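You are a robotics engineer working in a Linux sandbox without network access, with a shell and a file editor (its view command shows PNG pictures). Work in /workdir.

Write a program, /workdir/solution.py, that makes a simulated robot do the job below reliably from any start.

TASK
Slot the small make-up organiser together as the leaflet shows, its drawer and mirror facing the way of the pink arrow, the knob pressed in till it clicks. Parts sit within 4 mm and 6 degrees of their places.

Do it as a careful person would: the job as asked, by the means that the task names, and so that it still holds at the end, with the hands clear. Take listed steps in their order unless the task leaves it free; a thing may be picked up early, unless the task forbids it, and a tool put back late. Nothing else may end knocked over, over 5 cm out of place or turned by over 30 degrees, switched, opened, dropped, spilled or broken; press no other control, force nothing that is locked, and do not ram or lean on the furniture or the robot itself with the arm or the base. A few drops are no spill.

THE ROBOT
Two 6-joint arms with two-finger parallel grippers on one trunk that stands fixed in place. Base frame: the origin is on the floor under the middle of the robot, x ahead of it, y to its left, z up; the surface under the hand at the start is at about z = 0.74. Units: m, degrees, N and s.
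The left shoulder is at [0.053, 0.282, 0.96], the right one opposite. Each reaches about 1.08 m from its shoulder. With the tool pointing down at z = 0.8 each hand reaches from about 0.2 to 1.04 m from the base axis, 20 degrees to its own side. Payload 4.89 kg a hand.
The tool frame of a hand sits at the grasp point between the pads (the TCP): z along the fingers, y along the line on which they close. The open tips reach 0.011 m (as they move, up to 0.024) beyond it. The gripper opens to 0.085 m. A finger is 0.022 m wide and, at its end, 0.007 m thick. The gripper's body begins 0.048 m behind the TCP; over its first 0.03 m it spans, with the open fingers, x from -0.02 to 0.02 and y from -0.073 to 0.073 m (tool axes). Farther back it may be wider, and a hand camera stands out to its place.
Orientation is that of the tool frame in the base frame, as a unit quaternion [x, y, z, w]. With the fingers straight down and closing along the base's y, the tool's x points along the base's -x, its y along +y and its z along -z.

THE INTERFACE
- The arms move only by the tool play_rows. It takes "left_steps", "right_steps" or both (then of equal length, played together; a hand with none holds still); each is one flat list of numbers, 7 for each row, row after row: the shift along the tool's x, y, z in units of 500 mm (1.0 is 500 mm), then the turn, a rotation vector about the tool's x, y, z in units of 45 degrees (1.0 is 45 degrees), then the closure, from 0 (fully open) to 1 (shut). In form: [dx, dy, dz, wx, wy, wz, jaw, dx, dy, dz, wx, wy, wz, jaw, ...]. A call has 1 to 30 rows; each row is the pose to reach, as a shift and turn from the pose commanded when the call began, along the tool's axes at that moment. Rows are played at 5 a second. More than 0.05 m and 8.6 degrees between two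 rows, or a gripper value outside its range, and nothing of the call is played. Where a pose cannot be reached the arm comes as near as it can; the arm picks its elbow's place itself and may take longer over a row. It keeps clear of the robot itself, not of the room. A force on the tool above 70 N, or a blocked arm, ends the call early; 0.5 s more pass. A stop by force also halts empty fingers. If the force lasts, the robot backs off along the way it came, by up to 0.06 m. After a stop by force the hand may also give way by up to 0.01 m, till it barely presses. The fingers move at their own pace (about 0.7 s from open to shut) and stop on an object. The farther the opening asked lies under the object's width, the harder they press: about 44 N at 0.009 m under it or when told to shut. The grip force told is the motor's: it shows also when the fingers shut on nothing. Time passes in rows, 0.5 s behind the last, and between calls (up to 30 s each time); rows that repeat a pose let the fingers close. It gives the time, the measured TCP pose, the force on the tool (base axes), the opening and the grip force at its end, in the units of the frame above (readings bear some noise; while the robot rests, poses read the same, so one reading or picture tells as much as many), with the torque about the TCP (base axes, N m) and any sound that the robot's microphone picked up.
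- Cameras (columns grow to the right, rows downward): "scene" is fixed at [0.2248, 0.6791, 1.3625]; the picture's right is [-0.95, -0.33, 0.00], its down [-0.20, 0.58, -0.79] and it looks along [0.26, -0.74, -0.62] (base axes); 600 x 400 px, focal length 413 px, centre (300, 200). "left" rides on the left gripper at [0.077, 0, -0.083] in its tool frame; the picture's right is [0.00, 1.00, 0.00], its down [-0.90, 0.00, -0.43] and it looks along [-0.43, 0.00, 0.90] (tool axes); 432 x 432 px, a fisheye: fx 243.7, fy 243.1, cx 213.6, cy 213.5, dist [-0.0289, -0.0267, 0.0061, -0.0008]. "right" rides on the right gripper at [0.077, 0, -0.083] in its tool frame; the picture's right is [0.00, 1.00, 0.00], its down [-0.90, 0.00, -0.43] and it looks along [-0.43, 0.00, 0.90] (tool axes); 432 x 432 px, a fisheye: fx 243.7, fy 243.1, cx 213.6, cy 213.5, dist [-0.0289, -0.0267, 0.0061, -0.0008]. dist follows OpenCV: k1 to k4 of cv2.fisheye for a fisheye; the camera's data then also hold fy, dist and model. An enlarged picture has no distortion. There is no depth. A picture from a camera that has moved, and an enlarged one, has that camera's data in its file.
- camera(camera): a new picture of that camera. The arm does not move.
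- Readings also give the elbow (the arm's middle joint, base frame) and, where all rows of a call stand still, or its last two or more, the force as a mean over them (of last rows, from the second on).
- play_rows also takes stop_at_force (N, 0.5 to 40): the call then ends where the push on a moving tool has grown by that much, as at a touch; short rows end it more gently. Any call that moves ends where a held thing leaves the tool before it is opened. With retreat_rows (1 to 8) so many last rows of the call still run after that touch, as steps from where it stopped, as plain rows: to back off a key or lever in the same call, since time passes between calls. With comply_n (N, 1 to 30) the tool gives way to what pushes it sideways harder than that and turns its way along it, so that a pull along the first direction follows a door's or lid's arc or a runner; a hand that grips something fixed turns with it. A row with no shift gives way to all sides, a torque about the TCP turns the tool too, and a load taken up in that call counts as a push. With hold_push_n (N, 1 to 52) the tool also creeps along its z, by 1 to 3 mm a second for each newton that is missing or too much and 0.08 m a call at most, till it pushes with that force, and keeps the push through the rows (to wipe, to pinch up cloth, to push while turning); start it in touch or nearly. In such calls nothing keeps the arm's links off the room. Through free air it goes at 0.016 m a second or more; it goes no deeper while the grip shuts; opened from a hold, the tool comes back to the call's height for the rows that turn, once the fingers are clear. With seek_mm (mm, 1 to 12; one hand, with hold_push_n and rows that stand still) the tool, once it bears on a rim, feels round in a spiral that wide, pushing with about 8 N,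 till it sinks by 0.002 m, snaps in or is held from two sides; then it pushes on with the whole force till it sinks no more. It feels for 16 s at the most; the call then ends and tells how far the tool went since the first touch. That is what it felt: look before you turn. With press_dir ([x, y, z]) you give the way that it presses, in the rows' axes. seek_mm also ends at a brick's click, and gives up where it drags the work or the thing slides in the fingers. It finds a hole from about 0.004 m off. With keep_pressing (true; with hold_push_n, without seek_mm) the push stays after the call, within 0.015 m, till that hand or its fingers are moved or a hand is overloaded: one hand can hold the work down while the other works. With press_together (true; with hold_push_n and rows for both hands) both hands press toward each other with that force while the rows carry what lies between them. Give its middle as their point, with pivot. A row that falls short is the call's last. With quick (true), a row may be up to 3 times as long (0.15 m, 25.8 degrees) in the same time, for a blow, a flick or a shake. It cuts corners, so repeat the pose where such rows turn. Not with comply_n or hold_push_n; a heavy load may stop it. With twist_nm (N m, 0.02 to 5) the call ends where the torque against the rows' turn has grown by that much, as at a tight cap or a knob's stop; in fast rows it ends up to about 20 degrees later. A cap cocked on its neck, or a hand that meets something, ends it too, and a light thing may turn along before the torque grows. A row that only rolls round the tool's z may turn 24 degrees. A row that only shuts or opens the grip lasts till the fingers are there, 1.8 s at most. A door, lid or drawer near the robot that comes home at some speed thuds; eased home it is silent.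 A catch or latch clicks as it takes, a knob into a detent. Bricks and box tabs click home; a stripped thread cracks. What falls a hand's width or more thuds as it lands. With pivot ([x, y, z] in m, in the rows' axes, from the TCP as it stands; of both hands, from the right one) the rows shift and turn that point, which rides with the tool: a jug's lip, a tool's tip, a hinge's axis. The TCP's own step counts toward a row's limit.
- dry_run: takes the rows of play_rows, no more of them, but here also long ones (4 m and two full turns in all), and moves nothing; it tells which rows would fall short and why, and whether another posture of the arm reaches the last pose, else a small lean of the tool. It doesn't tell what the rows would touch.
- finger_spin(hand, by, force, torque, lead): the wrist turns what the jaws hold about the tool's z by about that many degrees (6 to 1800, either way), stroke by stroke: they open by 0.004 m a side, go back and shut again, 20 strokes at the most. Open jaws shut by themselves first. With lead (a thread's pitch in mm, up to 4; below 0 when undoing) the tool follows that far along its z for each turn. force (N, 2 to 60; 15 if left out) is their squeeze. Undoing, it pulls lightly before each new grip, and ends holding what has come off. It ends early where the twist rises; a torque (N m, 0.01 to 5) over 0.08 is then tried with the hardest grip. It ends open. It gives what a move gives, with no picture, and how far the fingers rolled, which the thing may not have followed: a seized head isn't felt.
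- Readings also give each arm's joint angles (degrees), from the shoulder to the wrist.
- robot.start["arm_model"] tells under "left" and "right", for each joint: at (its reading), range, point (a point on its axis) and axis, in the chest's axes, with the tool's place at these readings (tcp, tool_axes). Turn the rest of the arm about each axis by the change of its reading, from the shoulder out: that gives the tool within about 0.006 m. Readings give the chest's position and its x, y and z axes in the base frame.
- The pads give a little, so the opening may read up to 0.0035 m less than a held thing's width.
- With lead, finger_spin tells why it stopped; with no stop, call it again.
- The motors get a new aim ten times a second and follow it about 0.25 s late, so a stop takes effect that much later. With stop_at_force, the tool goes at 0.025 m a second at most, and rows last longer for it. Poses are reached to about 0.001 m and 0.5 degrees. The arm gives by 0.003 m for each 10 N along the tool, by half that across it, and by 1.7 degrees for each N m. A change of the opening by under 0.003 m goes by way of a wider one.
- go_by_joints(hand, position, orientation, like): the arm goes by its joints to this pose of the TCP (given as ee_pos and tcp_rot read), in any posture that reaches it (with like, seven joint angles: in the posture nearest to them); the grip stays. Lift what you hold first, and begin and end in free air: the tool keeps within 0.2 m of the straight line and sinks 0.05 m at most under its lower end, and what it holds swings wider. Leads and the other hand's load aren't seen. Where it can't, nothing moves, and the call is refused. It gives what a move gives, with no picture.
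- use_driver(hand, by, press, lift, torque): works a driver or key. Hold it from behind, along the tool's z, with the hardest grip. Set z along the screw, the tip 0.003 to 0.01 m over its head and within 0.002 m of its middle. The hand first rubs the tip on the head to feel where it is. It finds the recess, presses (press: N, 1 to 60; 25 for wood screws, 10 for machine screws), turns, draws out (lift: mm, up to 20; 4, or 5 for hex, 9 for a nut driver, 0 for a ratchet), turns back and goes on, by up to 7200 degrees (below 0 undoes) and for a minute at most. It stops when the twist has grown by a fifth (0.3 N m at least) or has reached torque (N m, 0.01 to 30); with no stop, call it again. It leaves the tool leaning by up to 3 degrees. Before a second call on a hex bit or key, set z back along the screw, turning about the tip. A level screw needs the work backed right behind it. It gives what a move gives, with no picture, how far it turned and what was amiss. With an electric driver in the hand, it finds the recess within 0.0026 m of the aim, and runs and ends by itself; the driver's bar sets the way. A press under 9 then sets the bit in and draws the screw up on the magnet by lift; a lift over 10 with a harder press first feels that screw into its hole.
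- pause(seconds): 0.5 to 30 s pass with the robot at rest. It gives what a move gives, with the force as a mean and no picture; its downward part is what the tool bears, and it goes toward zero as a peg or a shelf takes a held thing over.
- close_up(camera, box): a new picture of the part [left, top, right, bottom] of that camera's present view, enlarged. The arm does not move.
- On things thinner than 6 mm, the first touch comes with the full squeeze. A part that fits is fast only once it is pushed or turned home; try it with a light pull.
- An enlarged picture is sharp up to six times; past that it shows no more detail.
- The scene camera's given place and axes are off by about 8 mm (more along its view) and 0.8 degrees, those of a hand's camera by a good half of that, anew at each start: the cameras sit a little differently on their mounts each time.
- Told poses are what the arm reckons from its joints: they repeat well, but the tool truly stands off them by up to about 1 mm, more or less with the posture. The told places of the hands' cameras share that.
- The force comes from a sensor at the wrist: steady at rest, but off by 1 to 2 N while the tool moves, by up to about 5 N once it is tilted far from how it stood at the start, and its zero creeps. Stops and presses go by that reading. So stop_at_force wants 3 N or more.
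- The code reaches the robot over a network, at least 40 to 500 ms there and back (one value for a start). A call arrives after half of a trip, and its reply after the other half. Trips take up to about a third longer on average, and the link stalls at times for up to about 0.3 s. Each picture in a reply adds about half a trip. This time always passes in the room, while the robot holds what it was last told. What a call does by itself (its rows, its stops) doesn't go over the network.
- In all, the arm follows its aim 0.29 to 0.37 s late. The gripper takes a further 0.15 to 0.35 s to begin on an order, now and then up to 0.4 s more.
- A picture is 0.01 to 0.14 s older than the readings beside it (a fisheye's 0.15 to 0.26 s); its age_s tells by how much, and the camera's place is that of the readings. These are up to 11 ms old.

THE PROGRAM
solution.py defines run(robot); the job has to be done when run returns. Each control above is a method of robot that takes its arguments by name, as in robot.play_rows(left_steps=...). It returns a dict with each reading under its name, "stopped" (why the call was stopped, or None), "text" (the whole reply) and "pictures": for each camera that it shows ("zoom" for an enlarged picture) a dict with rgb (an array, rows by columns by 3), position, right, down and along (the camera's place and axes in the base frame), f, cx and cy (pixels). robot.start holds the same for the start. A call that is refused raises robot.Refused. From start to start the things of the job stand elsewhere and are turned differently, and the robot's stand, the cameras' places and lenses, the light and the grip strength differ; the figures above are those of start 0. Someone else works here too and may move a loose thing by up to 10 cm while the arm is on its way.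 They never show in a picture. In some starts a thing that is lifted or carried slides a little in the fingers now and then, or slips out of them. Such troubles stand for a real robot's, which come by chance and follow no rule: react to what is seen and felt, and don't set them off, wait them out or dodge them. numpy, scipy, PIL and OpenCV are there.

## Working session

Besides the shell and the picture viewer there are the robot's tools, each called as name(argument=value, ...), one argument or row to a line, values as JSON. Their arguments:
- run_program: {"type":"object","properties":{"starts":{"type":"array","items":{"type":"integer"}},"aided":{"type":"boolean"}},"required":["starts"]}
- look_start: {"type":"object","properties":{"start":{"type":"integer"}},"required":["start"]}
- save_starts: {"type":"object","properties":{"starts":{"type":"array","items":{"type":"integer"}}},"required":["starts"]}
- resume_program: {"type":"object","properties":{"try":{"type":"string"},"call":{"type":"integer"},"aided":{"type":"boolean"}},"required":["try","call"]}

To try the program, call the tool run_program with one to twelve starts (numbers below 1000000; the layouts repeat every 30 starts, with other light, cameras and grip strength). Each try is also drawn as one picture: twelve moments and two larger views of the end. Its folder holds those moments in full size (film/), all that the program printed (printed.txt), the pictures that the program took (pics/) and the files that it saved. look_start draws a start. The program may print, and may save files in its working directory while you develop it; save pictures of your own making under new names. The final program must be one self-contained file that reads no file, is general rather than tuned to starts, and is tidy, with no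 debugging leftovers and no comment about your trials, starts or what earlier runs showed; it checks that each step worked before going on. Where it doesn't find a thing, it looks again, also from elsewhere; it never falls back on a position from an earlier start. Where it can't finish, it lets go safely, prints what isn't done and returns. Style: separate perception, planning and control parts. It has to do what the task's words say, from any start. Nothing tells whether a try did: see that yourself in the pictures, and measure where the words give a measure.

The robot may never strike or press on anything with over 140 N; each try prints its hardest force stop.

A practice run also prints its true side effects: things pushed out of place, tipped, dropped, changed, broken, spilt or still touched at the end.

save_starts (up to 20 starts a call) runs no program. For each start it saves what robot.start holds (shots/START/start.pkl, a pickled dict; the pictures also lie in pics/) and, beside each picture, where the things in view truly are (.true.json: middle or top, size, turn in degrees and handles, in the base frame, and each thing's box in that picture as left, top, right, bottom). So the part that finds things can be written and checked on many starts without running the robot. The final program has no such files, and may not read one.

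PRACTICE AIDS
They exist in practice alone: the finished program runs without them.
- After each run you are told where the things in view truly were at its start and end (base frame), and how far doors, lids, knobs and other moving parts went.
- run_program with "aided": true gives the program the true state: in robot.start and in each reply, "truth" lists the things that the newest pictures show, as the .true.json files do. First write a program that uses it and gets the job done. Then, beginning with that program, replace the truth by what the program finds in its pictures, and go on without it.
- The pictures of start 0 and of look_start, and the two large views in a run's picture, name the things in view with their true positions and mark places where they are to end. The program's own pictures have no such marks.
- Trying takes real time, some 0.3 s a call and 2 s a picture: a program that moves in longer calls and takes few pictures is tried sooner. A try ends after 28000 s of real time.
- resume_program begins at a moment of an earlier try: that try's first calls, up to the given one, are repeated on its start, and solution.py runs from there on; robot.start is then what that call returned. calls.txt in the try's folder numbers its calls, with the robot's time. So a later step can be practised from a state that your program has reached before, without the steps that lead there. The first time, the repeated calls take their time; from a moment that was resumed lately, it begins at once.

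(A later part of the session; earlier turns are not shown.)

```bash
cd /workdir; cat > tab.py <<'E'
import json,pickle,glob,numpy as np,cv2
from collections import defaultdict
T=defaultdict(list)
ims=[]
for s in range(40):
    d=pickle.load(open(f'shots/{s}/start.pkl','rb'))
    seen={}
    for c in ['scene','left','right']:
        for t in json.load(open(f'shots/{s}/pics/000_{c}.true.json'))['things']:
            seen[(t['name'],tuple(t['centre']))]=t
    for t in seen.values(): T[t['name']].append((s,t))
    p=d['pictures']['scene']
    print(s,p['position'],p['along'],p['f'],d['left_ee_pos'],d['right_ee_pos'],d['chest position'],d['chest axes'][0])
    ims.append(p['rgb'])
for n in ['white organiser floor','long pink back','small organiser drawer','lilac drawer cover','gold drawer knob','cat-ear mirror','wide panel rack','leaflet']:
    print(n)
    for s,t in T[n]: print('  ',s,t['centre'],t['size'],t['yaw'],t['tilt'],t['foot_top_z'])
print({k:len(v) for k,v in T.items()})
for k in range(3):
    cv2.imwrite(f'pics/sc{k}.png',np.vstack([np.hstack(ims[k*12+r*3:k*12+r*3+3]) for r in range(4)])[:,:,::-1])
E
python3 tab.py
```

```text
0 [0.2248 0.6791 1.3625] [ 0.257  -0.7432 -0.6177] 413.3 [0.6672, 0.2541, 0.9853] [0.5804, -0.3226, 1.0732] [-0.0001, 0.0, 0.96] [1.0, 0.0004, 0.0]
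1 [ 0.2289 -0.2611  1.7102] [ 0.234   0.2945 -0.9266] 478.3 [0.5309, 0.1784, 1.0712] [0.6191, -0.3726, 1.0247] [-0.0001, -0.0001, 0.96] [1.0, 0.0004, 0.0]
2 [ 0.2034 -0.1046  1.7173] [ 0.2504  0.0953 -0.9634] 519.7 [0.5136, 0.2247, 1.0793] [0.6361, -0.2838, 1.0071] [-0.0002, 0.0, 0.96] [1.0, 0.0, 0.0]
3 [ 0.0743 -0.6573  1.3374] [ 0.432   0.7036 -0.5642] 460.4 [0.7271, 0.3132, 0.9781] [0.5649, -0.3117, 1.0747] [0.0001, 0.0001, 0.96] [1.0, 0.0004, 0.0]
4 [0.1652 0.0419 1.7002] [ 0.2368 -0.0368 -0.9709] 465.6 [0.5399, 0.1515, 0.9831] [0.5268, -0.3057, 1.0014] [-0.0002, -0.0001, 0.9601] [1.0, 0.0004, 0.0]
5 [-0.0318  0.9461  1.5244] [ 0.3935 -0.7235 -0.5672] 549.5 [0.6294, 0.1893, 1.0196] [0.627, -0.3956, 1.0684] [-0.0, -0.0, 0.9601] [1.0, 0.0, 0.0]
6 [0.0505 0.5513 1.3926] [ 0.4373 -0.5688 -0.6965] 480.1 [0.5464, 0.125, 0.9819] [0.5176, -0.2165, 1.0859] [0.0001, -0.0, 0.9599] [1.0, 0.0, 0.0]
7 [0.1762 0.5828 1.3936] [ 0.2809 -0.6426 -0.7129] 521.8 [0.6486, 0.0579, 1.01] [0.4793, -0.3727, 0.9991] [0.0002, 0.0001, 0.96] [1.0, 0.0004, 0.0]
8 [0.0702 0.7098 1.3161] [ 0.474  -0.6683 -0.5734] 420.6 [0.5404, 0.2706, 1.0801] [0.5352, -0.1667, 1.0719] [-0.0, 0.0001, 0.96] [1.0, 0.0, 0.0]
9 [ 0.2191 -0.1531  1.7526] [ 0.2592  0.058  -0.9641] 521.9 [0.5796, 0.1428, 1.0459] [0.6276, -0.3864, 1.0512] [-0.0001, -0.0, 0.96] [1.0, 0.0004, 0.0]
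10 [0.3209 0.696  1.331 ] [ 0.1049 -0.8031 -0.5865] 438.4 [0.5903, 0.1856, 1.0311] [0.555, -0.2649, 1.0446] [-0.0001, -0.0001, 0.9599] [1.0, 0.0, 0.0]
11 [ 0.0893 -0.7624  1.4497] [ 0.4617  0.5918 -0.6607] 549.5 [0.642, 0.0769, 1.0111] [0.6075, -0.5042, 1.02] [-0.0, -0.0001, 0.9601] [1.0, 0.0004, 0.0]
12 [0.0665 0.5608 1.382 ] [ 0.4745 -0.576  -0.6657] 474.4 [0.6009, 0.2403, 1.0561] [0.5361, -0.1635, 1.0191] [-0.0, 0.0001, 0.9602] [1.0, 0.0, 0.0]
13 [0.2752 0.7209 1.3422] [ 0.2728 -0.7443 -0.6096] 482.9 [0.5773, 0.3328, 1.0227] [0.6999, -0.2452, 1.0035] [0.0001, -0.0001, 0.96] [1.0, 0.0, 0.0]
14 [0.24   0.5984 1.4439] [ 0.2143 -0.6364 -0.741 ] 467.8 [0.5442, 0.1347, 1.0845] [0.5614, -0.3571, 0.9941] [-0.0001, 0.0002, 0.9599] [1.0, 0.0004, 0.0]
15 [ 0.1527 -0.1526  1.7197] [ 0.3313  0.1648 -0.929 ] 543.6 [0.5303, 0.1817, 0.9912] [0.6929, -0.2599, 1.0423] [0.0, -0.0, 0.9599] [1.0, 0.0, 0.0]
16 [0.2703 0.6645 1.4665] [ 0.1552 -0.593  -0.7901] 549.5 [0.5682, 0.3055, 1.0674] [0.5803, -0.1694, 1.047] [0.0001, -0.0001, 0.96] [1.0, 0.0, 0.0]
17 [0.1175 0.6903 1.3331] [ 0.362  -0.7248 -0.5862] 411.9 [0.5771, 0.163, 1.0135] [0.5186, -0.3146, 1.0543] [0.0002, 0.0001, 0.9598] [1.0, 0.0, 0.0]
18 [0.0444 0.6605 1.3383] [ 0.4422 -0.68   -0.5848] 408.9 [0.5253, 0.194, 1.0013] [0.5656, -0.333, 1.0185] [0.0001, -0.0001, 0.96] [1.0, 0.0, 0.0]
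19 [0.0182 0.8935 1.4927] [ 0.4378 -0.7214 -0.5366] 549.5 [0.5454, 0.1306, 1.0623] [0.5111, -0.2301, 1.0826] [0.0001, 0.0002, 0.96] [1.0, 0.0, 0.0]
20 [0.2131 0.6247 1.3867] [ 0.3283 -0.6533 -0.6822] 464.4 [0.6258, 0.2452, 1.0425] [0.5487, -0.2878, 1.0804] [0.0, -0.0, 0.96] [1.0, 0.0, 0.0]
21 [ 0.1108 -0.3536  1.5901] [ 0.3343  0.3736 -0.8653] 459.6 [0.5366, 0.1604, 1.0191] [0.517, -0.2185, 1.0708] [0.0001, 0.0001, 0.9601] [1.0, 0.0, 0.0]
22 [-0.0066  1.0066  1.4968] [ 0.3953 -0.7418 -0.5417] 549.5 [0.6641, 0.2872, 1.0569] [0.5279, -0.1879, 1.0625] [0.0001, 0.0, 0.9601] [1.0, 0.0, 0.0]
23 [ 0.3622 -0.292   1.6567] [ 0.1583  0.2226 -0.962 ] 475.3 [0.5593, 0.038, 1.0728] [0.4632, -0.3736, 1.083] [0.0001, -0.0001, 0.96] [1.0, 0.0004, 0.0]
24 [ 0.0864 -0.6233  1.3378] [ 0.4724  0.6634 -0.5803] 440.9 [0.5894, 0.1787, 1.0777] [0.6296, -0.2974, 1.0254] [-0.0, -0.0002, 0.9601] [1.0, 0.0, 0.0]
25 [ 0.0885 -0.27    1.5991] [ 0.4507  0.4208 -0.7873] 549.5 [0.5857, 0.3259, 0.998] [0.6064, -0.2821, 1.0808] [0.0001, 0.0001, 0.96] [1.0, 0.0, 0.0]
26 [0.4034 0.5538 1.4038] [ 0.1499 -0.6762 -0.7213] 549.5 [0.5551, 0.0788, 1.0339] [0.5129, -0.4599, 1.0522] [-0.0001, -0.0002, 0.96] [1.0, 0.0004, 0.0]
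27 [0.2625 0.6968 1.3032] [ 0.2148 -0.8005 -0.5595] 444.1 [0.6861, 0.1872, 1.0088] [0.5144, -0.2225, 1.0648] [0.0, -0.0, 0.9599] [1.0, 0.0, 0.0]
28 [0.175  0.5872 1.4825] [ 0.3044 -0.5312 -0.7907] 549.5 [0.5368, 0.1611, 1.0806] [0.6245, -0.3332, 1.0587] [0.0, -0.0001, 0.9599] [1.0, 0.0004, 0.0]
29 [-0.0435  0.5944  1.3472] [ 0.5762 -0.6011 -0.5538] 493.9 [0.5372, 0.158, 1.0565] [0.5204, -0.2081, 1.0038] [-0.0, -0.0001, 0.9598] [1.0, 0.0, 0.0]
30 [0.2798 0.6478 1.4251] [ 0.1639 -0.6654 -0.7283] 510.6 [0.5267, 0.1919, 1.036] [0.5038, -0.2462, 1.0556] [0.0002, 0.0, 0.9599] [1.0, 0.0, 0.0]
31 [0.2869 0.5952 1.4266] [ 0.1572 -0.6699 -0.7256] 549.5 [0.5317, 0.1772, 1.0631] [0.5456, -0.3689, 1.0468] [-0.0001, -0.0001, 0.9599] [1.0, 0.0004, 0.0]
32 [ 0.1918 -0.4266  1.5659] [ 0.3179  0.508  -0.8005] 418.7 [0.5729, 0.2599, 1.0757] [0.5721, -0.2877, 1.034] [-0.0, -0.0001, 0.9601] [1.0, 0.0, 0.0]
33 [ 0.0987 -0.0597  1.6794] [ 0.4034  0.0429 -0.914 ] 500.8 [0.6793, 0.2628, 0.9954] [0.6264, -0.2937, 1.0628] [0.0, -0.0, 0.96] [1.0, 0.0004, 0.0]
34 [ 0.1071 -0.4025  1.595 ] [ 0.4038  0.4529 -0.7949] 465.5 [0.7149, 0.2772, 0.9903] [0.5498, -0.2955, 1.0564] [-0.0001, -0.0002, 0.9599] [1.0, 0.0, 0.0]
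35 [0.234  0.7045 1.3598] [ 0.2654 -0.7551 -0.5995] 430.6 [0.6832, 0.2312, 1.0345] [0.7149, -0.3573, 0.9759] [-0.0001, 0.0, 0.96] [1.0, 0.0, 0.0]
36 [0.045  0.5644 1.4138] [ 0.4449 -0.5584 -0.7002] 492.7 [0.5859, 0.1287, 1.0495] [0.6869, -0.3153, 1.0219] [0.0001, 0.0001, 0.9599] [1.0, 0.0004, 0.0]
37 [ 0.2367 -0.7956  1.3443] [ 0.2521  0.7894 -0.5597] 477.1 [0.5543, 0.0818, 1.0521] [0.5919, -0.4038, 1.0789] [0.0, -0.0001, 0.9599] [1.0, 0.0, 0.0]
38 [0.2525 0.0873 1.72  ] [ 0.2551  0.0145 -0.9668] 482.6 [0.6779, 0.3896, 1.0368] [0.5402, -0.15, 1.0397] [-0.0002, -0.0, 0.9601] [1.0, 0.0, 0.0]
39 [0.197  0.1879 1.7125] [ 0.3303 -0.2425 -0.9122] 422.4 [0.6046, 0.2205, 1.0064] [0.6181, -0.3903, 1.034] [0.0, -0.0, 0.96] [1.0, 0.0, 0.0]
white organiser floor
   0 [0.4, -0.022, 0.745] [0.24, 0.14, 0.01] -94.0 0 [0.74, 0.75]
   1 [0.424, -0.021, 0.745] [0.24, 0.14, 0.01] -94.0 0 [0.74, 0.75]
   2 [0.415, -0.005, 0.745] [0.24, 0.14, 0.01] -90.0 0 [0.74, 0.75]
   3 [0.415, -0.005, 0.745] [0.24, 0.14, 0.01] -90.0 0 [0.74, 0.75]
   4 [0.354, 0.045, 0.745] [0.24, 0.14, 0.01] -1.0 0 [0.74, 0.75]
   5 [0.432, -0.003, 0.745] [0.24, 0.14, 0.01] -88.0 0 [0.74, 0.75]
   6 [0.41, -0.019, 0.745] [0.24, 0.14, 0.01] -91.0 0 [0.74, 0.75]
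   7 [0.414, -0.121, 0.745] [0.24, 0.14, 0.01] -98.0 0 [0.74, 0.75]
   8 [0.456, 0.101, 0.745] [0.24, 0.14, 0.01] -93.0 0 [0.74, 0.75]
   9 [0.413, -0.011, 0.745] [0.24, 0.14, 0.01] -86.0 0 [0.74, 0.75]
   10 [0.427, -0.015, 0.745] [0.24, 0.14, 0.01] -95.0 0 [0.74, 0.75]
   11 [0.399, -0.066, 0.745] [0.24, 0.14, 0.01] -88.0 0 [0.74, 0.75]
   12 [0.465, 0.045, 0.745] [0.24, 0.14, 0.01] -90.0 0 [0.74, 0.75]
   13 [0.488, 0.034, 0.745] [0.24, 0.14, 0.01] -90.0 0 [0.74, 0.75]
   14 [0.401, -0.006, 0.745] [0.24, 0.14, 0.01] -86.0 0 [0.74, 0.75]
   15 [0.399, 0.039, 0.745] [0.24, 0.14, 0.01] -90.0 0 [0.74, 0.75]
   16 [0.433, 0.048, 0.745] [0.24, 0.14, 0.01] -85.0 0 [0.74, 0.75]
   17 [0.409, 0.003, 0.745] [0.24, 0.14, 0.01] -100.0 0 [0.74, 0.75]
   18 [0.451, 0.006, 0.745] [0.24, 0.14, 0.01] -93.0 0 [0.74, 0.75]
   19 [0.535, -0.026, 0.745] [0.24, 0.14, 0.01] -89.0 0 [0.74, 0.75]
   20 [0.497, 0.027, 0.745] [0.24, 0.14, 0.01] -88.0 0 [0.74, 0.75]
   21 [0.402, -0.002, 0.745] [0.24, 0.14, 0.01] -95.0 0 [0.74, 0.75]
   22 [0.454, 0.055, 0.745] [0.24, 0.14, 0.01] -93.0 0 [0.74, 0.75]
   23 [0.465, -0.105, 0.745] [0.24, 0.14, 0.01] -90.0 0 [0.74, 0.75]
   24 [0.433, 0.006, 0.745] [0.24, 0.14, 0.01] -88.0 0 [0.74, 0.75]
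   25 [0.473, 0.049, 0.745] [0.24, 0.14, 0.01] -92.0 0 [0.74, 0.75]
   26 [0.536, -0.105, 0.745] [0.24, 0.14, 0.01] -89.0 0 [0.74, 0.75]
   27 [0.406, 0.017, 0.745] [0.24, 0.14, 0.01] -91.0 0 [0.74, 0.75]
   28 [0.418, 0.013, 0.745] [0.24, 0.14, 0.01] -89.0 0 [0.74, 0.75]
   29 [0.395, -0.001, 0.745] [0.24, 0.14, 0.01] -93.0 0 [0.74, 0.75]
   30 [0.4, -0.023, 0.745] [0.24, 0.14, 0.01] -94.0 0 [0.74, 0.75]
   31 [0.424, -0.021, 0.745] [0.24, 0.14, 0.01] -94.0 0 [0.74, 0.75]
   32 [0.415, -0.005, 0.745] [0.24, 0.14, 0.01] -90.0 0 [0.74, 0.75]
   33 [0.415, -0.005, 0.745] [0.24, 0.14, 0.01] -90.0 0 [0.74, 0.75]
   34 [0.354, 0.045, 0.745] [0.24, 0.14, 0.01] -1.0 0 [0.74, 0.75]
   35 [0.432, -0.003, 0.745] [0.24, 0.14, 0.01] -88.0 0 [0.74, 0.75]
   36 [0.41, -0.019, 0.745] [0.24, 0.14, 0.01] -91.0 0 [0.74, 0.75]
   37 [0.414, -0.121, 0.745] [0.24, 0.14, 0.01] -98.0 0 [0.74, 0.75]
   38 [0.456, 0.101, 0.745] [0.24, 0.14, 0.01] -93.0 0 [0.74, 0.75]
   39 [0.413, -0.011, 0.745] [0.24, 0.14, 0.01] -86.0 0 [0.74, 0.75]
long pink back
   0 [0.55, -0.011, 0.794] [0.238, 0.005, 0.096] -79.0 0 [0.746, 0.842]
   1 [0.561, -0.003, 0.794] [0.238, 0.005, 0.096] -95.0 0 [0.746, 0.842]
   2 [0.554, -0.017, 0.794] [0.238, 0.005, 0.096] -87.0 0 [0.746, 0.842]
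   3 [0.558, -0.005, 0.794] [0.238, 0.005, 0.096] -84.0 0 [0.746, 0.842]
   4 [0.531, -0.016, 0.794] [0.238, 0.005, 0.096] -94.0 0 [0.746, 0.842]
   5 [0.582, -0.004, 0.794] [0.238, 0.005, 0.096] -92.0 0 [0.746, 0.842]
   6 [0.53, -0.008, 0.794] [0.238, 0.005, 0.096] -86.0 0 [0.746, 0.842]
   7 [0.553, -0.099, 0.794] [0.238, 0.005, 0.096] -94.0 0 [0.746, 0.842]
   8 [0.621, 0.103, 0.794] [0.238, 0.005, 0.096] -89.0 0 [0.746, 0.842]
   9 [0.571, -0.012, 0.794] [0.238, 0.005, 0.096] -85.0 0 [0.746, 0.842]
   10 [0.574, -0.019, 0.794] [0.238, 0.005, 0.096] -95.0 0 [0.746, 0.842]
   11 [0.547, -0.092, 0.794] [0.238, 0.005, 0.096] -89.0 0 [0.746, 0.842]
   12 [0.594, 0.048, 0.794] [0.238, 0.005, 0.096] -84.0 0 [0.746, 0.842]
   13 [0.667, 0.075, 0.794] [0.238, 0.005, 0.096] -71.0 0 [0.746, 0.842]
   14 [0.518, -0.021, 0.794] [0.238, 0.005, 0.096] -89.0 0 [0.746, 0.842]
   15 [0.568, 0.03, 0.794] [0.238, 0.005, 0.096] -114.0 0 [0.746, 0.842]
   16 [0.561, 0.04, 0.794] [0.238, 0.005, 0.096] -90.0 0 [0.746, 0.842]
   17 [0.597, 0.002, 0.794] [0.238, 0.005, 0.096] -105.0 0 [0.746, 0.842]
   18 [0.571, -0.045, 0.794] [0.238, 0.005, 0.096] -93.0 0 [0.746, 0.842]
   19 [0.68, -0.034, 0.794] [0.238, 0.005, 0.096] -86.0 0 [0.746, 0.842]
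   20 [0.633, 0.04, 0.794] [0.238, 0.005, 0.096] -94.0 0 [0.746, 0.842]
   21 [0.551, 0.003, 0.794] [0.238, 0.005, 0.096] -88.0 0 [0.746, 0.842]
   22 [0.614, 0.041, 0.794] [0.238, 0.005, 0.096] -88.0 0 [0.746, 0.842]
   23 [0.605, -0.107, 0.794] [0.238, 0.005, 0.096] -92.0 0 [0.746, 0.842]
   24 [0.548, -0.005, 0.794] [0.238, 0.005, 0.096] -90.0 0 [0.746, 0.842]
   25 [0.607, 0.05, 0.794] [0.238, 0.005, 0.096] -91.0 0 [0.746, 0.842]
   26 [0.678, -0.13, 0.794] [0.238, 0.005, 0.096] -100.0 0 [0.746, 0.842]
   27 [0.564, -0.036, 0.794] [0.238, 0.005, 0.096] -105.0 0 [0.746, 0.842]
   28 [0.549, -0.017, 0.794] [0.238, 0.005, 0.096] -85.0 0 [0.746, 0.842]
   29 [0.579, 0.016, 0.794] [0.238, 0.005, 0.096] -100.0 0 [0.746, 0.842]
   30 [0.55, -0.011, 0.794] [0.238, 0.005, 0.096] -79.0 0 [0.746, 0.842]
   31 [0.561, -0.003, 0.794] [0.238, 0.005, 0.096] -95.0 0 [0.746, 0.842]
   32 [0.554, -0.017, 0.794] [0.238, 0.005, 0.096] -87.0 0 [0.746, 0.842]
   33 [0.558, -0.005, 0.794] [0.238, 0.005, 0.096] -84.0 0 [0.746, 0.842]
   34 [0.531, -0.016, 0.794] [0.238, 0.005, 0.096] -94.0 0 [0.746, 0.842]
   35 [0.582, -0.004, 0.794] [0.238, 0.005, 0.096] -92.0 0 [0.746, 0.842]
   36 [0.53, -0.008, 0.794] [0.238, 0.005, 0.096] -86.0 0 [0.746, 0.842]
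   37 [0.553, -0.099, 0.794] [0.238, 0.005, 0.096] -94.0 0 [0.746, 0.842]
   38 [0.621, 0.103, 0.794] [0.238, 0.005, 0.096] -89.0 0 [0.746, 0.842]
   39 [0.571, -0.012, 0.794] [0.238, 0.005, 0.096] -85.0 0 [0.746, 0.842]
small organiser drawer
   0 [0.31, -0.211, 0.762] [0.078, 0.044, 0.119] -96.0 90 [0.74, 0.783]
   1 [0.312, -0.204, 0.762] [0.078, 0.044, 0.119] -86.0 90 [0.74, 0.783]
   2 [0.289, -0.231, 0.762] [0.078, 0.044, 0.119] -87.0 90 [0.74, 0.783]
   3 [0.283, -0.2, 0.762] [0.078, 0.044, 0.119] -100.0 90 [0.74, 0.783]
   4 [0.303, -0.211, 0.762] [0.078, 0.044, 0.119] -81.0 90 [0.74, 0.783]
   5 [0.337, -0.193, 0.762] [0.078, 0.044, 0.119] -96.0 90 [0.74, 0.783]
   6 [0.284, -0.217, 0.762] [0.078, 0.044, 0.119] -89.0 90 [0.74, 0.783]
   7 [0.304, -0.326, 0.762] [0.078, 0.044, 0.119] -76.0 90 [0.74, 0.783]
   8 [0.387, -0.104, 0.762] [0.078, 0.044, 0.119] -105.0 90 [0.74, 0.783]
   9 [0.284, -0.225, 0.762] [0.078, 0.044, 0.119] -83.0 90 [0.74, 0.783]
   10 [0.291, -0.209, 0.762] [0.078, 0.044, 0.119] -89.0 90 [0.74, 0.783]
   11 [0.295, -0.261, 0.762] [0.078, 0.044, 0.119] -97.0 90 [0.74, 0.783]
   12 [0.348, -0.184, 0.762] [0.078, 0.044, 0.119] -89.0 90 [0.74, 0.783]
   13 [0.425, -0.169, 0.762] [0.078, 0.044, 0.119] -106.0 90 [0.74, 0.783]
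   14 [0.291, -0.21, 0.762] [0.078, 0.044, 0.119] -90.0 90 [0.74, 0.783]
   15 [0.321, -0.154, 0.762] [0.078, 0.044, 0.119] -101.0 90 [0.74, 0.783]
   16 [0.285, -0.182, 0.762] [0.078, 0.044, 0.119] -102.0 90 [0.74, 0.783]
   17 [0.297, -0.223, 0.762] [0.078, 0.044, 0.119] -110.0 90 [0.74, 0.783]
   18 [0.364, -0.24, 0.762] [0.078, 0.044, 0.119] -90.0 90 [0.74, 0.783]
   19 [0.43, -0.253, 0.762] [0.078, 0.044, 0.119] -82.0 90 [0.74, 0.783]
   20 [0.382, -0.168, 0.762] [0.078, 0.044, 0.119] -96.0 90 [0.74, 0.783]
   21 [0.289, -0.225, 0.762] [0.078, 0.044, 0.119] -103.0 90 [0.74, 0.783]
   22 [0.347, -0.181, 0.762] [0.078, 0.044, 0.119] -95.0 90 [0.74, 0.783]
   23 [0.359, -0.299, 0.762] [0.078, 0.044, 0.119] -96.0 90 [0.74, 0.783]
   24 [0.286, -0.221, 0.762] [0.078, 0.044, 0.119] -78.0 90 [0.74, 0.783]
   25 [0.348, -0.183, 0.762] [0.078, 0.044, 0.119] -95.0 90 [0.74, 0.783]
   26 [0.414, -0.309, 0.762] [0.078, 0.044, 0.119] -76.0 90 [0.74, 0.783]
   27 [0.288, -0.213, 0.762] [0.078, 0.044, 0.119] -88.0 90 [0.74, 0.783]
   28 [0.294, -0.21, 0.762] [0.078, 0.044, 0.119] -82.0 90 [0.74, 0.783]
   29 [0.29, -0.202, 0.762] [0.078, 0.044, 0.119] -75.0 90 [0.74, 0.783]
   30 [0.31, -0.212, 0.762] [0.078, 0.044, 0.119] -96.0 90 [0.74, 0.783]
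   31 [0.312, -0.204, 0.762] [0.078, 0.044, 0.119] -86.0 90 [0.74, 0.783]
   32 [0.289, -0.231, 0.762] [0.078, 0.044, 0.119] -87.0 90 [0.74, 0.783]
   33 [0.283, -0.2, 0.762] [0.078, 0.044, 0.119] -100.0 90 [0.74, 0.783]
   34 [0.303, -0.211, 0.762] [0.078, 0.044, 0.119] -81.0 90 [0.74, 0.783]
   35 [0.337, -0.193, 0.762] [0.078, 0.044, 0.119] -96.0 90 [0.74, 0.783]
   36 [0.284, -0.216, 0.762] [0.078, 0.044, 0.119] -89.0 90 [0.74, 0.783]
   37 [0.304, -0.326, 0.762] [0.078, 0.044, 0.119] -76.0 90 [0.74, 0.783]
   38 [0.387, -0.104, 0.762] [0.078, 0.044, 0.119] -105.0 90 [0.74, 0.783]
   39 [0.284, -0.225, 0.762] [0.078, 0.044, 0.119] -83.0 90 [0.74, 0.783]
lilac drawer cover
   0 [0.291, 0.236, 0.752] [0.09, 0.119, 0.023] -158.0 0 [0.74, 0.763]
   1 [0.271, 0.076, 0.752] [0.09, 0.119, 0.023] 175.0 0 [0.74, 0.763]
   2 [0.272, 0.097, 0.752] [0.09, 0.119, 0.023] 4.0 0 [0.74, 0.763]
   3 [0.346, 0.244, 0.752] [0.09, 0.119, 0.023] 16.0 0 [0.74, 0.763]
   4 [0.286, 0.203, 0.752] [0.09, 0.119, 0.023] -8.0 0 [0.74, 0.763]
   5 [0.343, 0.248, 0.752] [0.09, 0.119, 0.023] -18.0 0 [0.74, 0.763]
   6 [0.304, 0.218, 0.752] [0.09, 0.119, 0.023] 114.0 0 [0.74, 0.763]
   7 [0.301, 0.18, 0.752] [0.09, 0.119, 0.023] -151.0 0 [0.74, 0.763]
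   8 [0.346, 0.325, 0.752] [0.09, 0.119, 0.023] 144.0 0 [0.74, 0.763]
   9 [0.367, 0.197, 0.752] [0.09, 0.119, 0.023] 87.0 0 [0.74, 0.763]
   10 [0.316, 0.245, 0.752] [0.09, 0.119, 0.023] -177.0 0 [0.74, 0.763]
   11 [0.299, 0.163, 0.752] [0.09, 0.119, 0.023] -28.0 0 [0.74, 0.763]
   12 [0.375, 0.262, 0.752] [0.09, 0.119, 0.023] -3.0 0 [0.74, 0.763]
   13 [0.397, 0.264, 0.752] [0.09, 0.119, 0.023] -12.0 0 [0.74, 0.763]
   14 [0.312, 0.222, 0.752] [0.09, 0.119, 0.023] -25.0 0 [0.74, 0.763]
   15 [0.284, 0.277, 0.752] [0.09, 0.119, 0.023] 132.0 0 [0.74, 0.763]
   16 [0.275, 0.296, 0.752] [0.09, 0.119, 0.023] 8.0 0 [0.74, 0.763]
   17 [0.361, 0.315, 0.752] [0.09, 0.119, 0.023] 101.0 0 [0.74, 0.763]
   18 [0.34, 0.319, 0.752] [0.09, 0.119, 0.023] 5.0 0 [0.74, 0.763]
   19 [0.409, 0.234, 0.752] [0.09, 0.119, 0.023] 67.0 0 [0.74, 0.763]
   20 [0.421, 0.274, 0.752] [0.09, 0.119, 0.023] -175.0 0 [0.74, 0.763]
   21 [0.315, 0.318, 0.752] [0.09, 0.119, 0.023] -172.0 0 [0.74, 0.763]
   22 [0.349, 0.338, 0.752] [0.09, 0.119, 0.023] -168.0 0 [0.74, 0.763]
   23 [0.323, 0.017, 0.752] [0.09, 0.119, 0.023] 10.0 0 [0.74, 0.763]
   24 [0.29, 0.231, 0.752] [0.09, 0.119, 0.023] 5.0 0 [0.74, 0.763]
   25 [0.359, 0.271, 0.752] [0.09, 0.119, 0.023] 137.0 0 [0.74, 0.763]
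   26 [0.413, 0.13, 0.752] [0.09, 0.119, 0.023] -67.0 0 [0.74, 0.763]
   27 [0.303, 0.226, 0.752] [0.09, 0.119, 0.023] 174.0 0 [0.74, 0.763]
   28 [0.311, 0.232, 0.752] [0.09, 0.119, 0.023] 23.0 0 [0.74, 0.763]
   29 [0.295, 0.288, 0.752] [0.09, 0.119, 0.023] -109.0 0 [0.74, 0.763]
   30 [0.291, 0.236, 0.752] [0.09, 0.119, 0.023] -158.0 0 [0.74, 0.763]
   31 [0.271, 0.076, 0.752] [0.09, 0.119, 0.023] 175.0 0 [0.74, 0.763]
   32 [0.272, 0.097, 0.752] [0.09, 0.119, 0.023] 4.0 0 [0.74, 0.763]
   33 [0.346, 0.244, 0.752] [0.09, 0.119, 0.023] 16.0 0 [0.74, 0.763]
   34 [0.286, 0.203, 0.752] [0.09, 0.119, 0.023] -8.0 0 [0.74, 0.763]
   35 [0.343, 0.248, 0.752] [0.09, 0.119, 0.023] -18.0 0 [0.74, 0.763]
   36 [0.304, 0.218, 0.752] [0.09, 0.119, 0.023] 114.0 0 [0.74, 0.763]
   37 [0.301, 0.18, 0.752] [0.09, 0.119, 0.023] -151.0 0 [0.74, 0.763]
   38 [0.346, 0.325, 0.752] [0.09, 0.119, 0.023] 144.0 0 [0.74, 0.763]
   39 [0.367, 0.197, 0.752] [0.09, 0.119, 0.023] 87.0 0 [0.74, 0.763]
gold drawer knob
   0 [0.263, 0.011, 0.751] [0.015, 0.015, 0.023] -94.0 0 [0.74, 0.763]
   1 [0.288, 0.207, 0.751] [0.015, 0.015, 0.023] -26.0 0 [0.74, 0.763]
   2 [0.502, 0.001, 0.751] [0.015, 0.015, 0.023] -22.0 0 [0.74, 0.763]
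   3 [0.323, -0.296, 0.751] [0.015, 0.015, 0.023] -152.0 0 [0.74, 0.763]
   4 [0.316, -0.127, 0.751] [0.015, 0.015, 0.023] 38.0 0 [0.74, 0.763]
   5 [0.299, 0.0, 0.751] [0.015, 0.015, 0.023] 69.0 0 [0.74, 0.763]
   6 [0.398, -0.288, 0.751] [0.015, 0.015, 0.023] -156.0 0 [0.74, 0.763]
   7 [0.42, 0.031, 0.751] [0.015, 0.015, 0.023] 127.0 0 [0.74, 0.763]
   8 [0.498, -0.191, 0.751] [0.015, 0.015, 0.023] 0.0 0 [0.74, 0.763]
   9 [0.322, -0.005, 0.752] [0.015, 0.015, 0.023] -170.0 138 [0.736, 0.767]
   10 [0.284, -0.276, 0.751] [0.015, 0.015, 0.023] 103.0 0 [0.74, 0.763]
   11 [0.358, -0.336, 0.751] [0.015, 0.015, 0.023] 73.0 0 [0.74, 0.763]
   12 [0.287, 0.216, 0.751] [0.015, 0.015, 0.023] 132.0 0 [0.74, 0.763]
   13 [0.352, 0.1, 0.751] [0.015, 0.015, 0.023] 144.0 0 [0.74, 0.763]
   14 [0.273, -0.009, 0.751] [0.015, 0.015, 0.023] 170.0 0 [0.74, 0.763]
   15 [0.505, 0.076, 0.751] [0.015, 0.015, 0.023] -155.0 180 [0.74, 0.763]
   16 [0.253, -0.098, 0.751] [0.015, 0.015, 0.023] -123.0 0 [0.74, 0.763]
   17 [0.24, -0.132, 0.751] [0.015, 0.015, 0.023] 170.0 0 [0.74, 0.763]
   18 [0.514, -0.138, 0.751] [0.015, 0.015, 0.023] 98.0 0 [0.74, 0.763]
   19 [0.378, -0.043, 0.751] [0.015, 0.015, 0.023] 30.0 0 [0.74, 0.763]
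   20 [0.605, -0.063, 0.751] [0.015, 0.015, 0.023] 165.0 180 [0.74, 0.763]
   21 [0.504, -0.073, 0.751] [0.015, 0.015, 0.023] 85.0 0 [0.74, 0.763]
   22 [0.559, 0.042, 0.751] [0.015, 0.015, 0.023] 103.0 0 [0.74, 0.763]
   23 [0.349, -0.087, 0.751] [0.015, 0.015, 0.023] -157.0 0 [0.74, 0.763]
   24 [0.23, 0.008, 0.751] [0.015, 0.015, 0.023] 125.0 0 [0.74, 0.763]
   25 [0.292, 0.067, 0.751] [0.015, 0.015, 0.023] 147.0 0 [0.74, 0.763]
   26 [0.383, 0.002, 0.751] [0.015, 0.015, 0.023] 18.0 0 [0.74, 0.763]
   27 [0.368, 0.06, 0.757] [0.015, 0.015, 0.023] -28.0 0 [0.745, 0.768]
   28 [0.294, 0.056, 0.751] [0.015, 0.015, 0.023] -58.0 0 [0.74, 0.763]
   29 [0.506, -0.135, 0.751] [0.015, 0.015, 0.023] -119.0 0 [0.74, 0.763]
   30 [0.263, 0.011, 0.751] [0.015, 0.015, 0.023] -94.0 0 [0.74, 0.763]
   31 [0.288, 0.207, 0.751] [0.015, 0.015, 0.023] -26.0 0 [0.74, 0.763]
   32 [0.502, 0.001, 0.751] [0.015, 0.015, 0.023] -22.0 0 [0.74, 0.763]
   33 [0.323, -0.296, 0.751] [0.015, 0.015, 0.023] -152.0 0 [0.74, 0.763]
   34 [0.316, -0.128, 0.751] [0.015, 0.015, 0.023] 38.0 0 [0.74, 0.763]
   35 [0.299, 0.0, 0.751] [0.015, 0.015, 0.023] 69.0 0 [0.74, 0.763]
   36 [0.398, -0.288, 0.751] [0.015, 0.015, 0.023] -156.0 0 [0.74, 0.763]
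   37 [0.42, 0.031, 0.751] [0.015, 0.015, 0.023] 127.0 0 [0.74, 0.763]
   38 [0.498, -0.191, 0.751] [0.015, 0.015, 0.023] 0.0 0 [0.74, 0.763]
   39 [0.322, -0.005, 0.752] [0.015, 0.015, 0.023] -170.0 138 [0.736, 0.767]
cat-ear mirror
   0 [0.41, -0.228, 0.779] [0.097, 0.005, 0.067] -91.0 0 [0.746, 0.813]
   1 [0.431, -0.229, 0.779] [0.097, 0.005, 0.067] -94.0 0 [0.746, 0.813]
   2 [0.396, -0.204, 0.779] [0.097, 0.005, 0.067] -88.0 0 [0.746, 0.813]
   3 [0.417, -0.201, 0.779] [0.097, 0.005, 0.067] -85.0 0 [0.746, 0.813]
   4 [0.404, -0.214, 0.779] [0.097, 0.005, 0.067] -91.0 0 [0.746, 0.813]
   5 [0.437, -0.229, 0.779] [0.097, 0.005, 0.067] -89.0 0 [0.746, 0.813]
   6 [0.402, -0.205, 0.779] [0.097, 0.005, 0.067] -90.0 0 [0.746, 0.813]
   7 [0.412, -0.323, 0.779] [0.097, 0.005, 0.067] -87.0 0 [0.746, 0.813]
   8 [0.5, -0.1, 0.779] [0.097, 0.005, 0.067] -89.0 0 [0.746, 0.813]
   9 [0.402, -0.206, 0.779] [0.097, 0.005, 0.067] -94.0 0 [0.746, 0.813]
   10 [0.423, -0.215, 0.779] [0.097, 0.005, 0.067] -85.0 0 [0.746, 0.813]
   11 [0.404, -0.275, 0.779] [0.097, 0.005, 0.067] -88.0 0 [0.746, 0.813]
   12 [0.449, -0.14, 0.779] [0.097, 0.005, 0.067] -91.0 0 [0.746, 0.813]
   13 [0.561, -0.161, 0.779] [0.097, 0.005, 0.067] -96.0 0 [0.746, 0.813]
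   14 [0.396, -0.21, 0.779] [0.097, 0.005, 0.067] -89.0 0 [0.746, 0.813]
   15 [0.423, -0.164, 0.779] [0.097, 0.005, 0.067] -88.0 0 [0.746, 0.813]
   16 [0.396, -0.145, 0.779] [0.097, 0.005, 0.067] -92.0 0 [0.746, 0.813]
   17 [0.407, -0.214, 0.779] [0.097, 0.005, 0.067] -99.0 0 [0.746, 0.813]
   18 [0.483, -0.226, 0.779] [0.097, 0.005, 0.067] -92.0 0 [0.746, 0.813]
   19 [0.546, -0.275, 0.779] [0.097, 0.005, 0.067] -81.0 0 [0.746, 0.813]
   20 [0.501, -0.165, 0.779] [0.097, 0.005, 0.067] -86.0 0 [0.746, 0.813]
   21 [0.429, -0.237, 0.779] [0.097, 0.005, 0.067] -81.0 0 [0.746, 0.813]
   22 [0.448, -0.172, 0.779] [0.097, 0.005, 0.067] -84.0 0 [0.746, 0.813]
   23 [0.504, -0.288, 0.779] [0.097, 0.005, 0.067] -99.0 0 [0.746, 0.813]
   24 [0.42, -0.19, 0.779] [0.097, 0.005, 0.067] -92.0 0 [0.746, 0.813]
   25 [0.458, -0.146, 0.779] [0.097, 0.005, 0.067] -85.0 0 [0.746, 0.813]
   26 [0.521, -0.312, 0.779] [0.097, 0.005, 0.067] -97.0 0 [0.746, 0.813]
   27 [0.418, -0.222, 0.779] [0.097, 0.005, 0.067] -89.0 0 [0.746, 0.813]
   28 [0.405, -0.198, 0.779] [0.097, 0.005, 0.067] -98.0 0 [0.746, 0.813]
   29 [0.409, -0.225, 0.779] [0.097, 0.005, 0.067] -94.0 0 [0.746, 0.813]
   30 [0.41, -0.228, 0.779] [0.097, 0.005, 0.067] -91.0 0 [0.746, 0.813]
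   31 [0.431, -0.229, 0.779] [0.097, 0.005, 0.067] -94.0 0 [0.746, 0.813]
   32 [0.396, -0.204, 0.779] [0.097, 0.005, 0.067] -88.0 0 [0.746, 0.813]
   33 [0.417, -0.201, 0.779] [0.097, 0.005, 0.067] -85.0 0 [0.746, 0.813]
   34 [0.404, -0.214, 0.779] [0.097, 0.005, 0.067] -91.0 0 [0.746, 0.813]
   35 [0.437, -0.229, 0.779] [0.097, 0.005, 0.067] -89.0 0 [0.746, 0.813]
   36 [0.402, -0.205, 0.779] [0.097, 0.005, 0.067] -90.0 0 [0.746, 0.813]
   37 [0.412, -0.323, 0.779] [0.097, 0.005, 0.067] -87.0 0 [0.746, 0.813]
   38 [0.5, -0.1, 0.779] [0.097, 0.005, 0.067] -89.0 0 [0.746, 0.813]
   39 [0.401, -0.206, 0.779] [0.097, 0.005, 0.067] -94.0 0 [0.746, 0.813]
wide panel rack
   0 [0.506, 0.213, 0.754] [0.136, 0.16, 0.028] -94.0 0 [0.74, 0.768]
   2 [0.491, 0.237, 0.754] [0.136, 0.16, 0.028] -105.0 0 [0.74, 0.768]
   3 [0.521, 0.212, 0.754] [0.136, 0.16, 0.028] -96.0 0 [0.74, 0.768]
   4 [0.488, 0.246, 0.754] [0.136, 0.16, 0.028] -104.0 0 [0.74, 0.768]
   5 [0.518, 0.229, 0.754] [0.136, 0.16, 0.028] -79.0 0 [0.74, 0.768]
   6 [0.526, 0.202, 0.754] [0.136, 0.16, 0.028] -89.0 0 [0.74, 0.768]
   8 [0.561, 0.341, 0.754] [0.136, 0.16, 0.028] -92.0 0 [0.74, 0.768]
   9 [0.567, 0.226, 0.754] [0.136, 0.16, 0.028] -97.0 0 [0.74, 0.768]
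   10 [0.481, 0.222, 0.754] [0.136, 0.16, 0.028] -81.0 0 [0.74, 0.768]
   12 [0.537, 0.268, 0.754] [0.136, 0.16, 0.028] -79.0 0 [0.74, 0.768]
   13 [0.567, 0.296, 0.754] [0.136, 0.16, 0.028] -85.0 0 [0.74, 0.768]
   15 [0.522, 0.276, 0.754] [0.136, 0.16, 0.028] -78.0 0 [0.74, 0.768]
   16 [0.446, 0.27, 0.754] [0.136, 0.16, 0.028] -79.0 0 [0.74, 0.768]
   17 [0.53, 0.229, 0.754] [0.136, 0.16, 0.028] -91.0 0 [0.74, 0.768]
   18 [0.522, 0.222, 0.754] [0.136, 0.16, 0.028] -91.0 0 [0.74, 0.768]
   19 [0.6, 0.195, 0.754] [0.136, 0.16, 0.028] -83.0 0 [0.74, 0.768]
   20 [0.582, 0.268, 0.754] [0.136, 0.16, 0.028] -83.0 0 [0.74, 0.768]
   21 [0.497, 0.232, 0.754] [0.136, 0.16, 0.028] -110.0 0 [0.74, 0.768]
   22 [0.516, 0.279, 0.754] [0.136, 0.16, 0.028] -91.0 0 [0.74, 0.768]
   23 [0.586, 0.104, 0.754] [0.136, 0.16, 0.028] -93.0 0 [0.74, 0.768]
   25 [0.539, 0.273, 0.754] [0.136, 0.16, 0.028] -99.0 0 [0.74, 0.768]
   26 [0.589, 0.12, 0.754] [0.136, 0.16, 0.028] -85.0 0 [0.74, 0.768]
   28 [0.507, 0.232, 0.754] [0.136, 0.16, 0.028] -97.0 0 [0.74, 0.768]
   29 [0.492, 0.242, 0.754] [0.136, 0.16, 0.028] -97.0 0 [0.74, 0.768]
   30 [0.506, 0.213, 0.754] [0.136, 0.16, 0.028] -94.0 0 [0.74, 0.768]
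   31 [0.499, 0.221, 0.754] [0.136, 0.16, 0.028] -105.0 0 [0.74, 0.768]
   32 [0.491, 0.237, 0.754] [0.136, 0.16, 0.028] -105.0 0 [0.74, 0.768]
   33 [0.521, 0.212, 0.754] [0.136, 0.16, 0.028] -96.0 0 [0.74, 0.768]
   36 [0.526, 0.202, 0.754] [0.136, 0.16, 0.028] -89.0 0 [0.74, 0.768]
   37 [0.486, 0.146, 0.754] [0.136, 0.16, 0.028] -83.0 0 [0.74, 0.768]
   39 [0.567, 0.226, 0.754] [0.136, 0.16, 0.028] -97.0 0 [0.74, 0.768]
leaflet
   0 [0.75, 0.048, 0.873] [0.42, 0.193, 0.265] -99.0 0 [0.74, 1.005]
   5 [0.726, 0.033, 0.873] [0.42, 0.193, 0.265] -91.0 0 [0.74, 1.005]
   7 [0.727, -0.072, 0.873] [0.42, 0.193, 0.265] -87.0 0 [0.74, 1.005]
   9 [0.768, -0.023, 0.873] [0.42, 0.193, 0.265] -90.0 0 [0.74, 1.005]
   11 [0.699, -0.108, 0.873] [0.42, 0.193, 0.265] -89.0 0 [0.74, 1.005]
   17 [0.782, 0.082, 0.873] [0.42, 0.193, 0.265] -89.0 0 [0.74, 1.005]
   24 [0.733, -0.025, 0.873] [0.42, 0.193, 0.265] -84.0 0 [0.74, 1.005]
   27 [0.743, 0.009, 0.873] [0.42, 0.193, 0.265] -91.0 0 [0.74, 1.005]
   36 [0.751, 0.02, 0.873] [0.42, 0.193, 0.265] -93.0 0 [0.74, 1.005]
   37 [0.727, -0.073, 0.873] [0.42, 0.193, 0.265] -87.0 0 [0.74, 1.005]
{'white organiser floor': 40, 'low white side': 80, 'tall white wall': 80, 'pink pocket front': 80, 'lilac divider': 80, 'long pink back': 40, 'small organiser drawer': 40, 'lilac drawer cover': 40, 'cat-ear mirror': 40, 'gold drawer knob': 40, 'leaflet': 10, 'wide panel rack': 31, 'pink eyeshadow pan': 4, 'green eyeshadow pan': 2, 'narrow panel rack': 22, 'green muslin cloth': 5, 'long panel rack': 4, 'grey eyeshadow pan': 1, 'purple eyeshadow pan': 1}
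```

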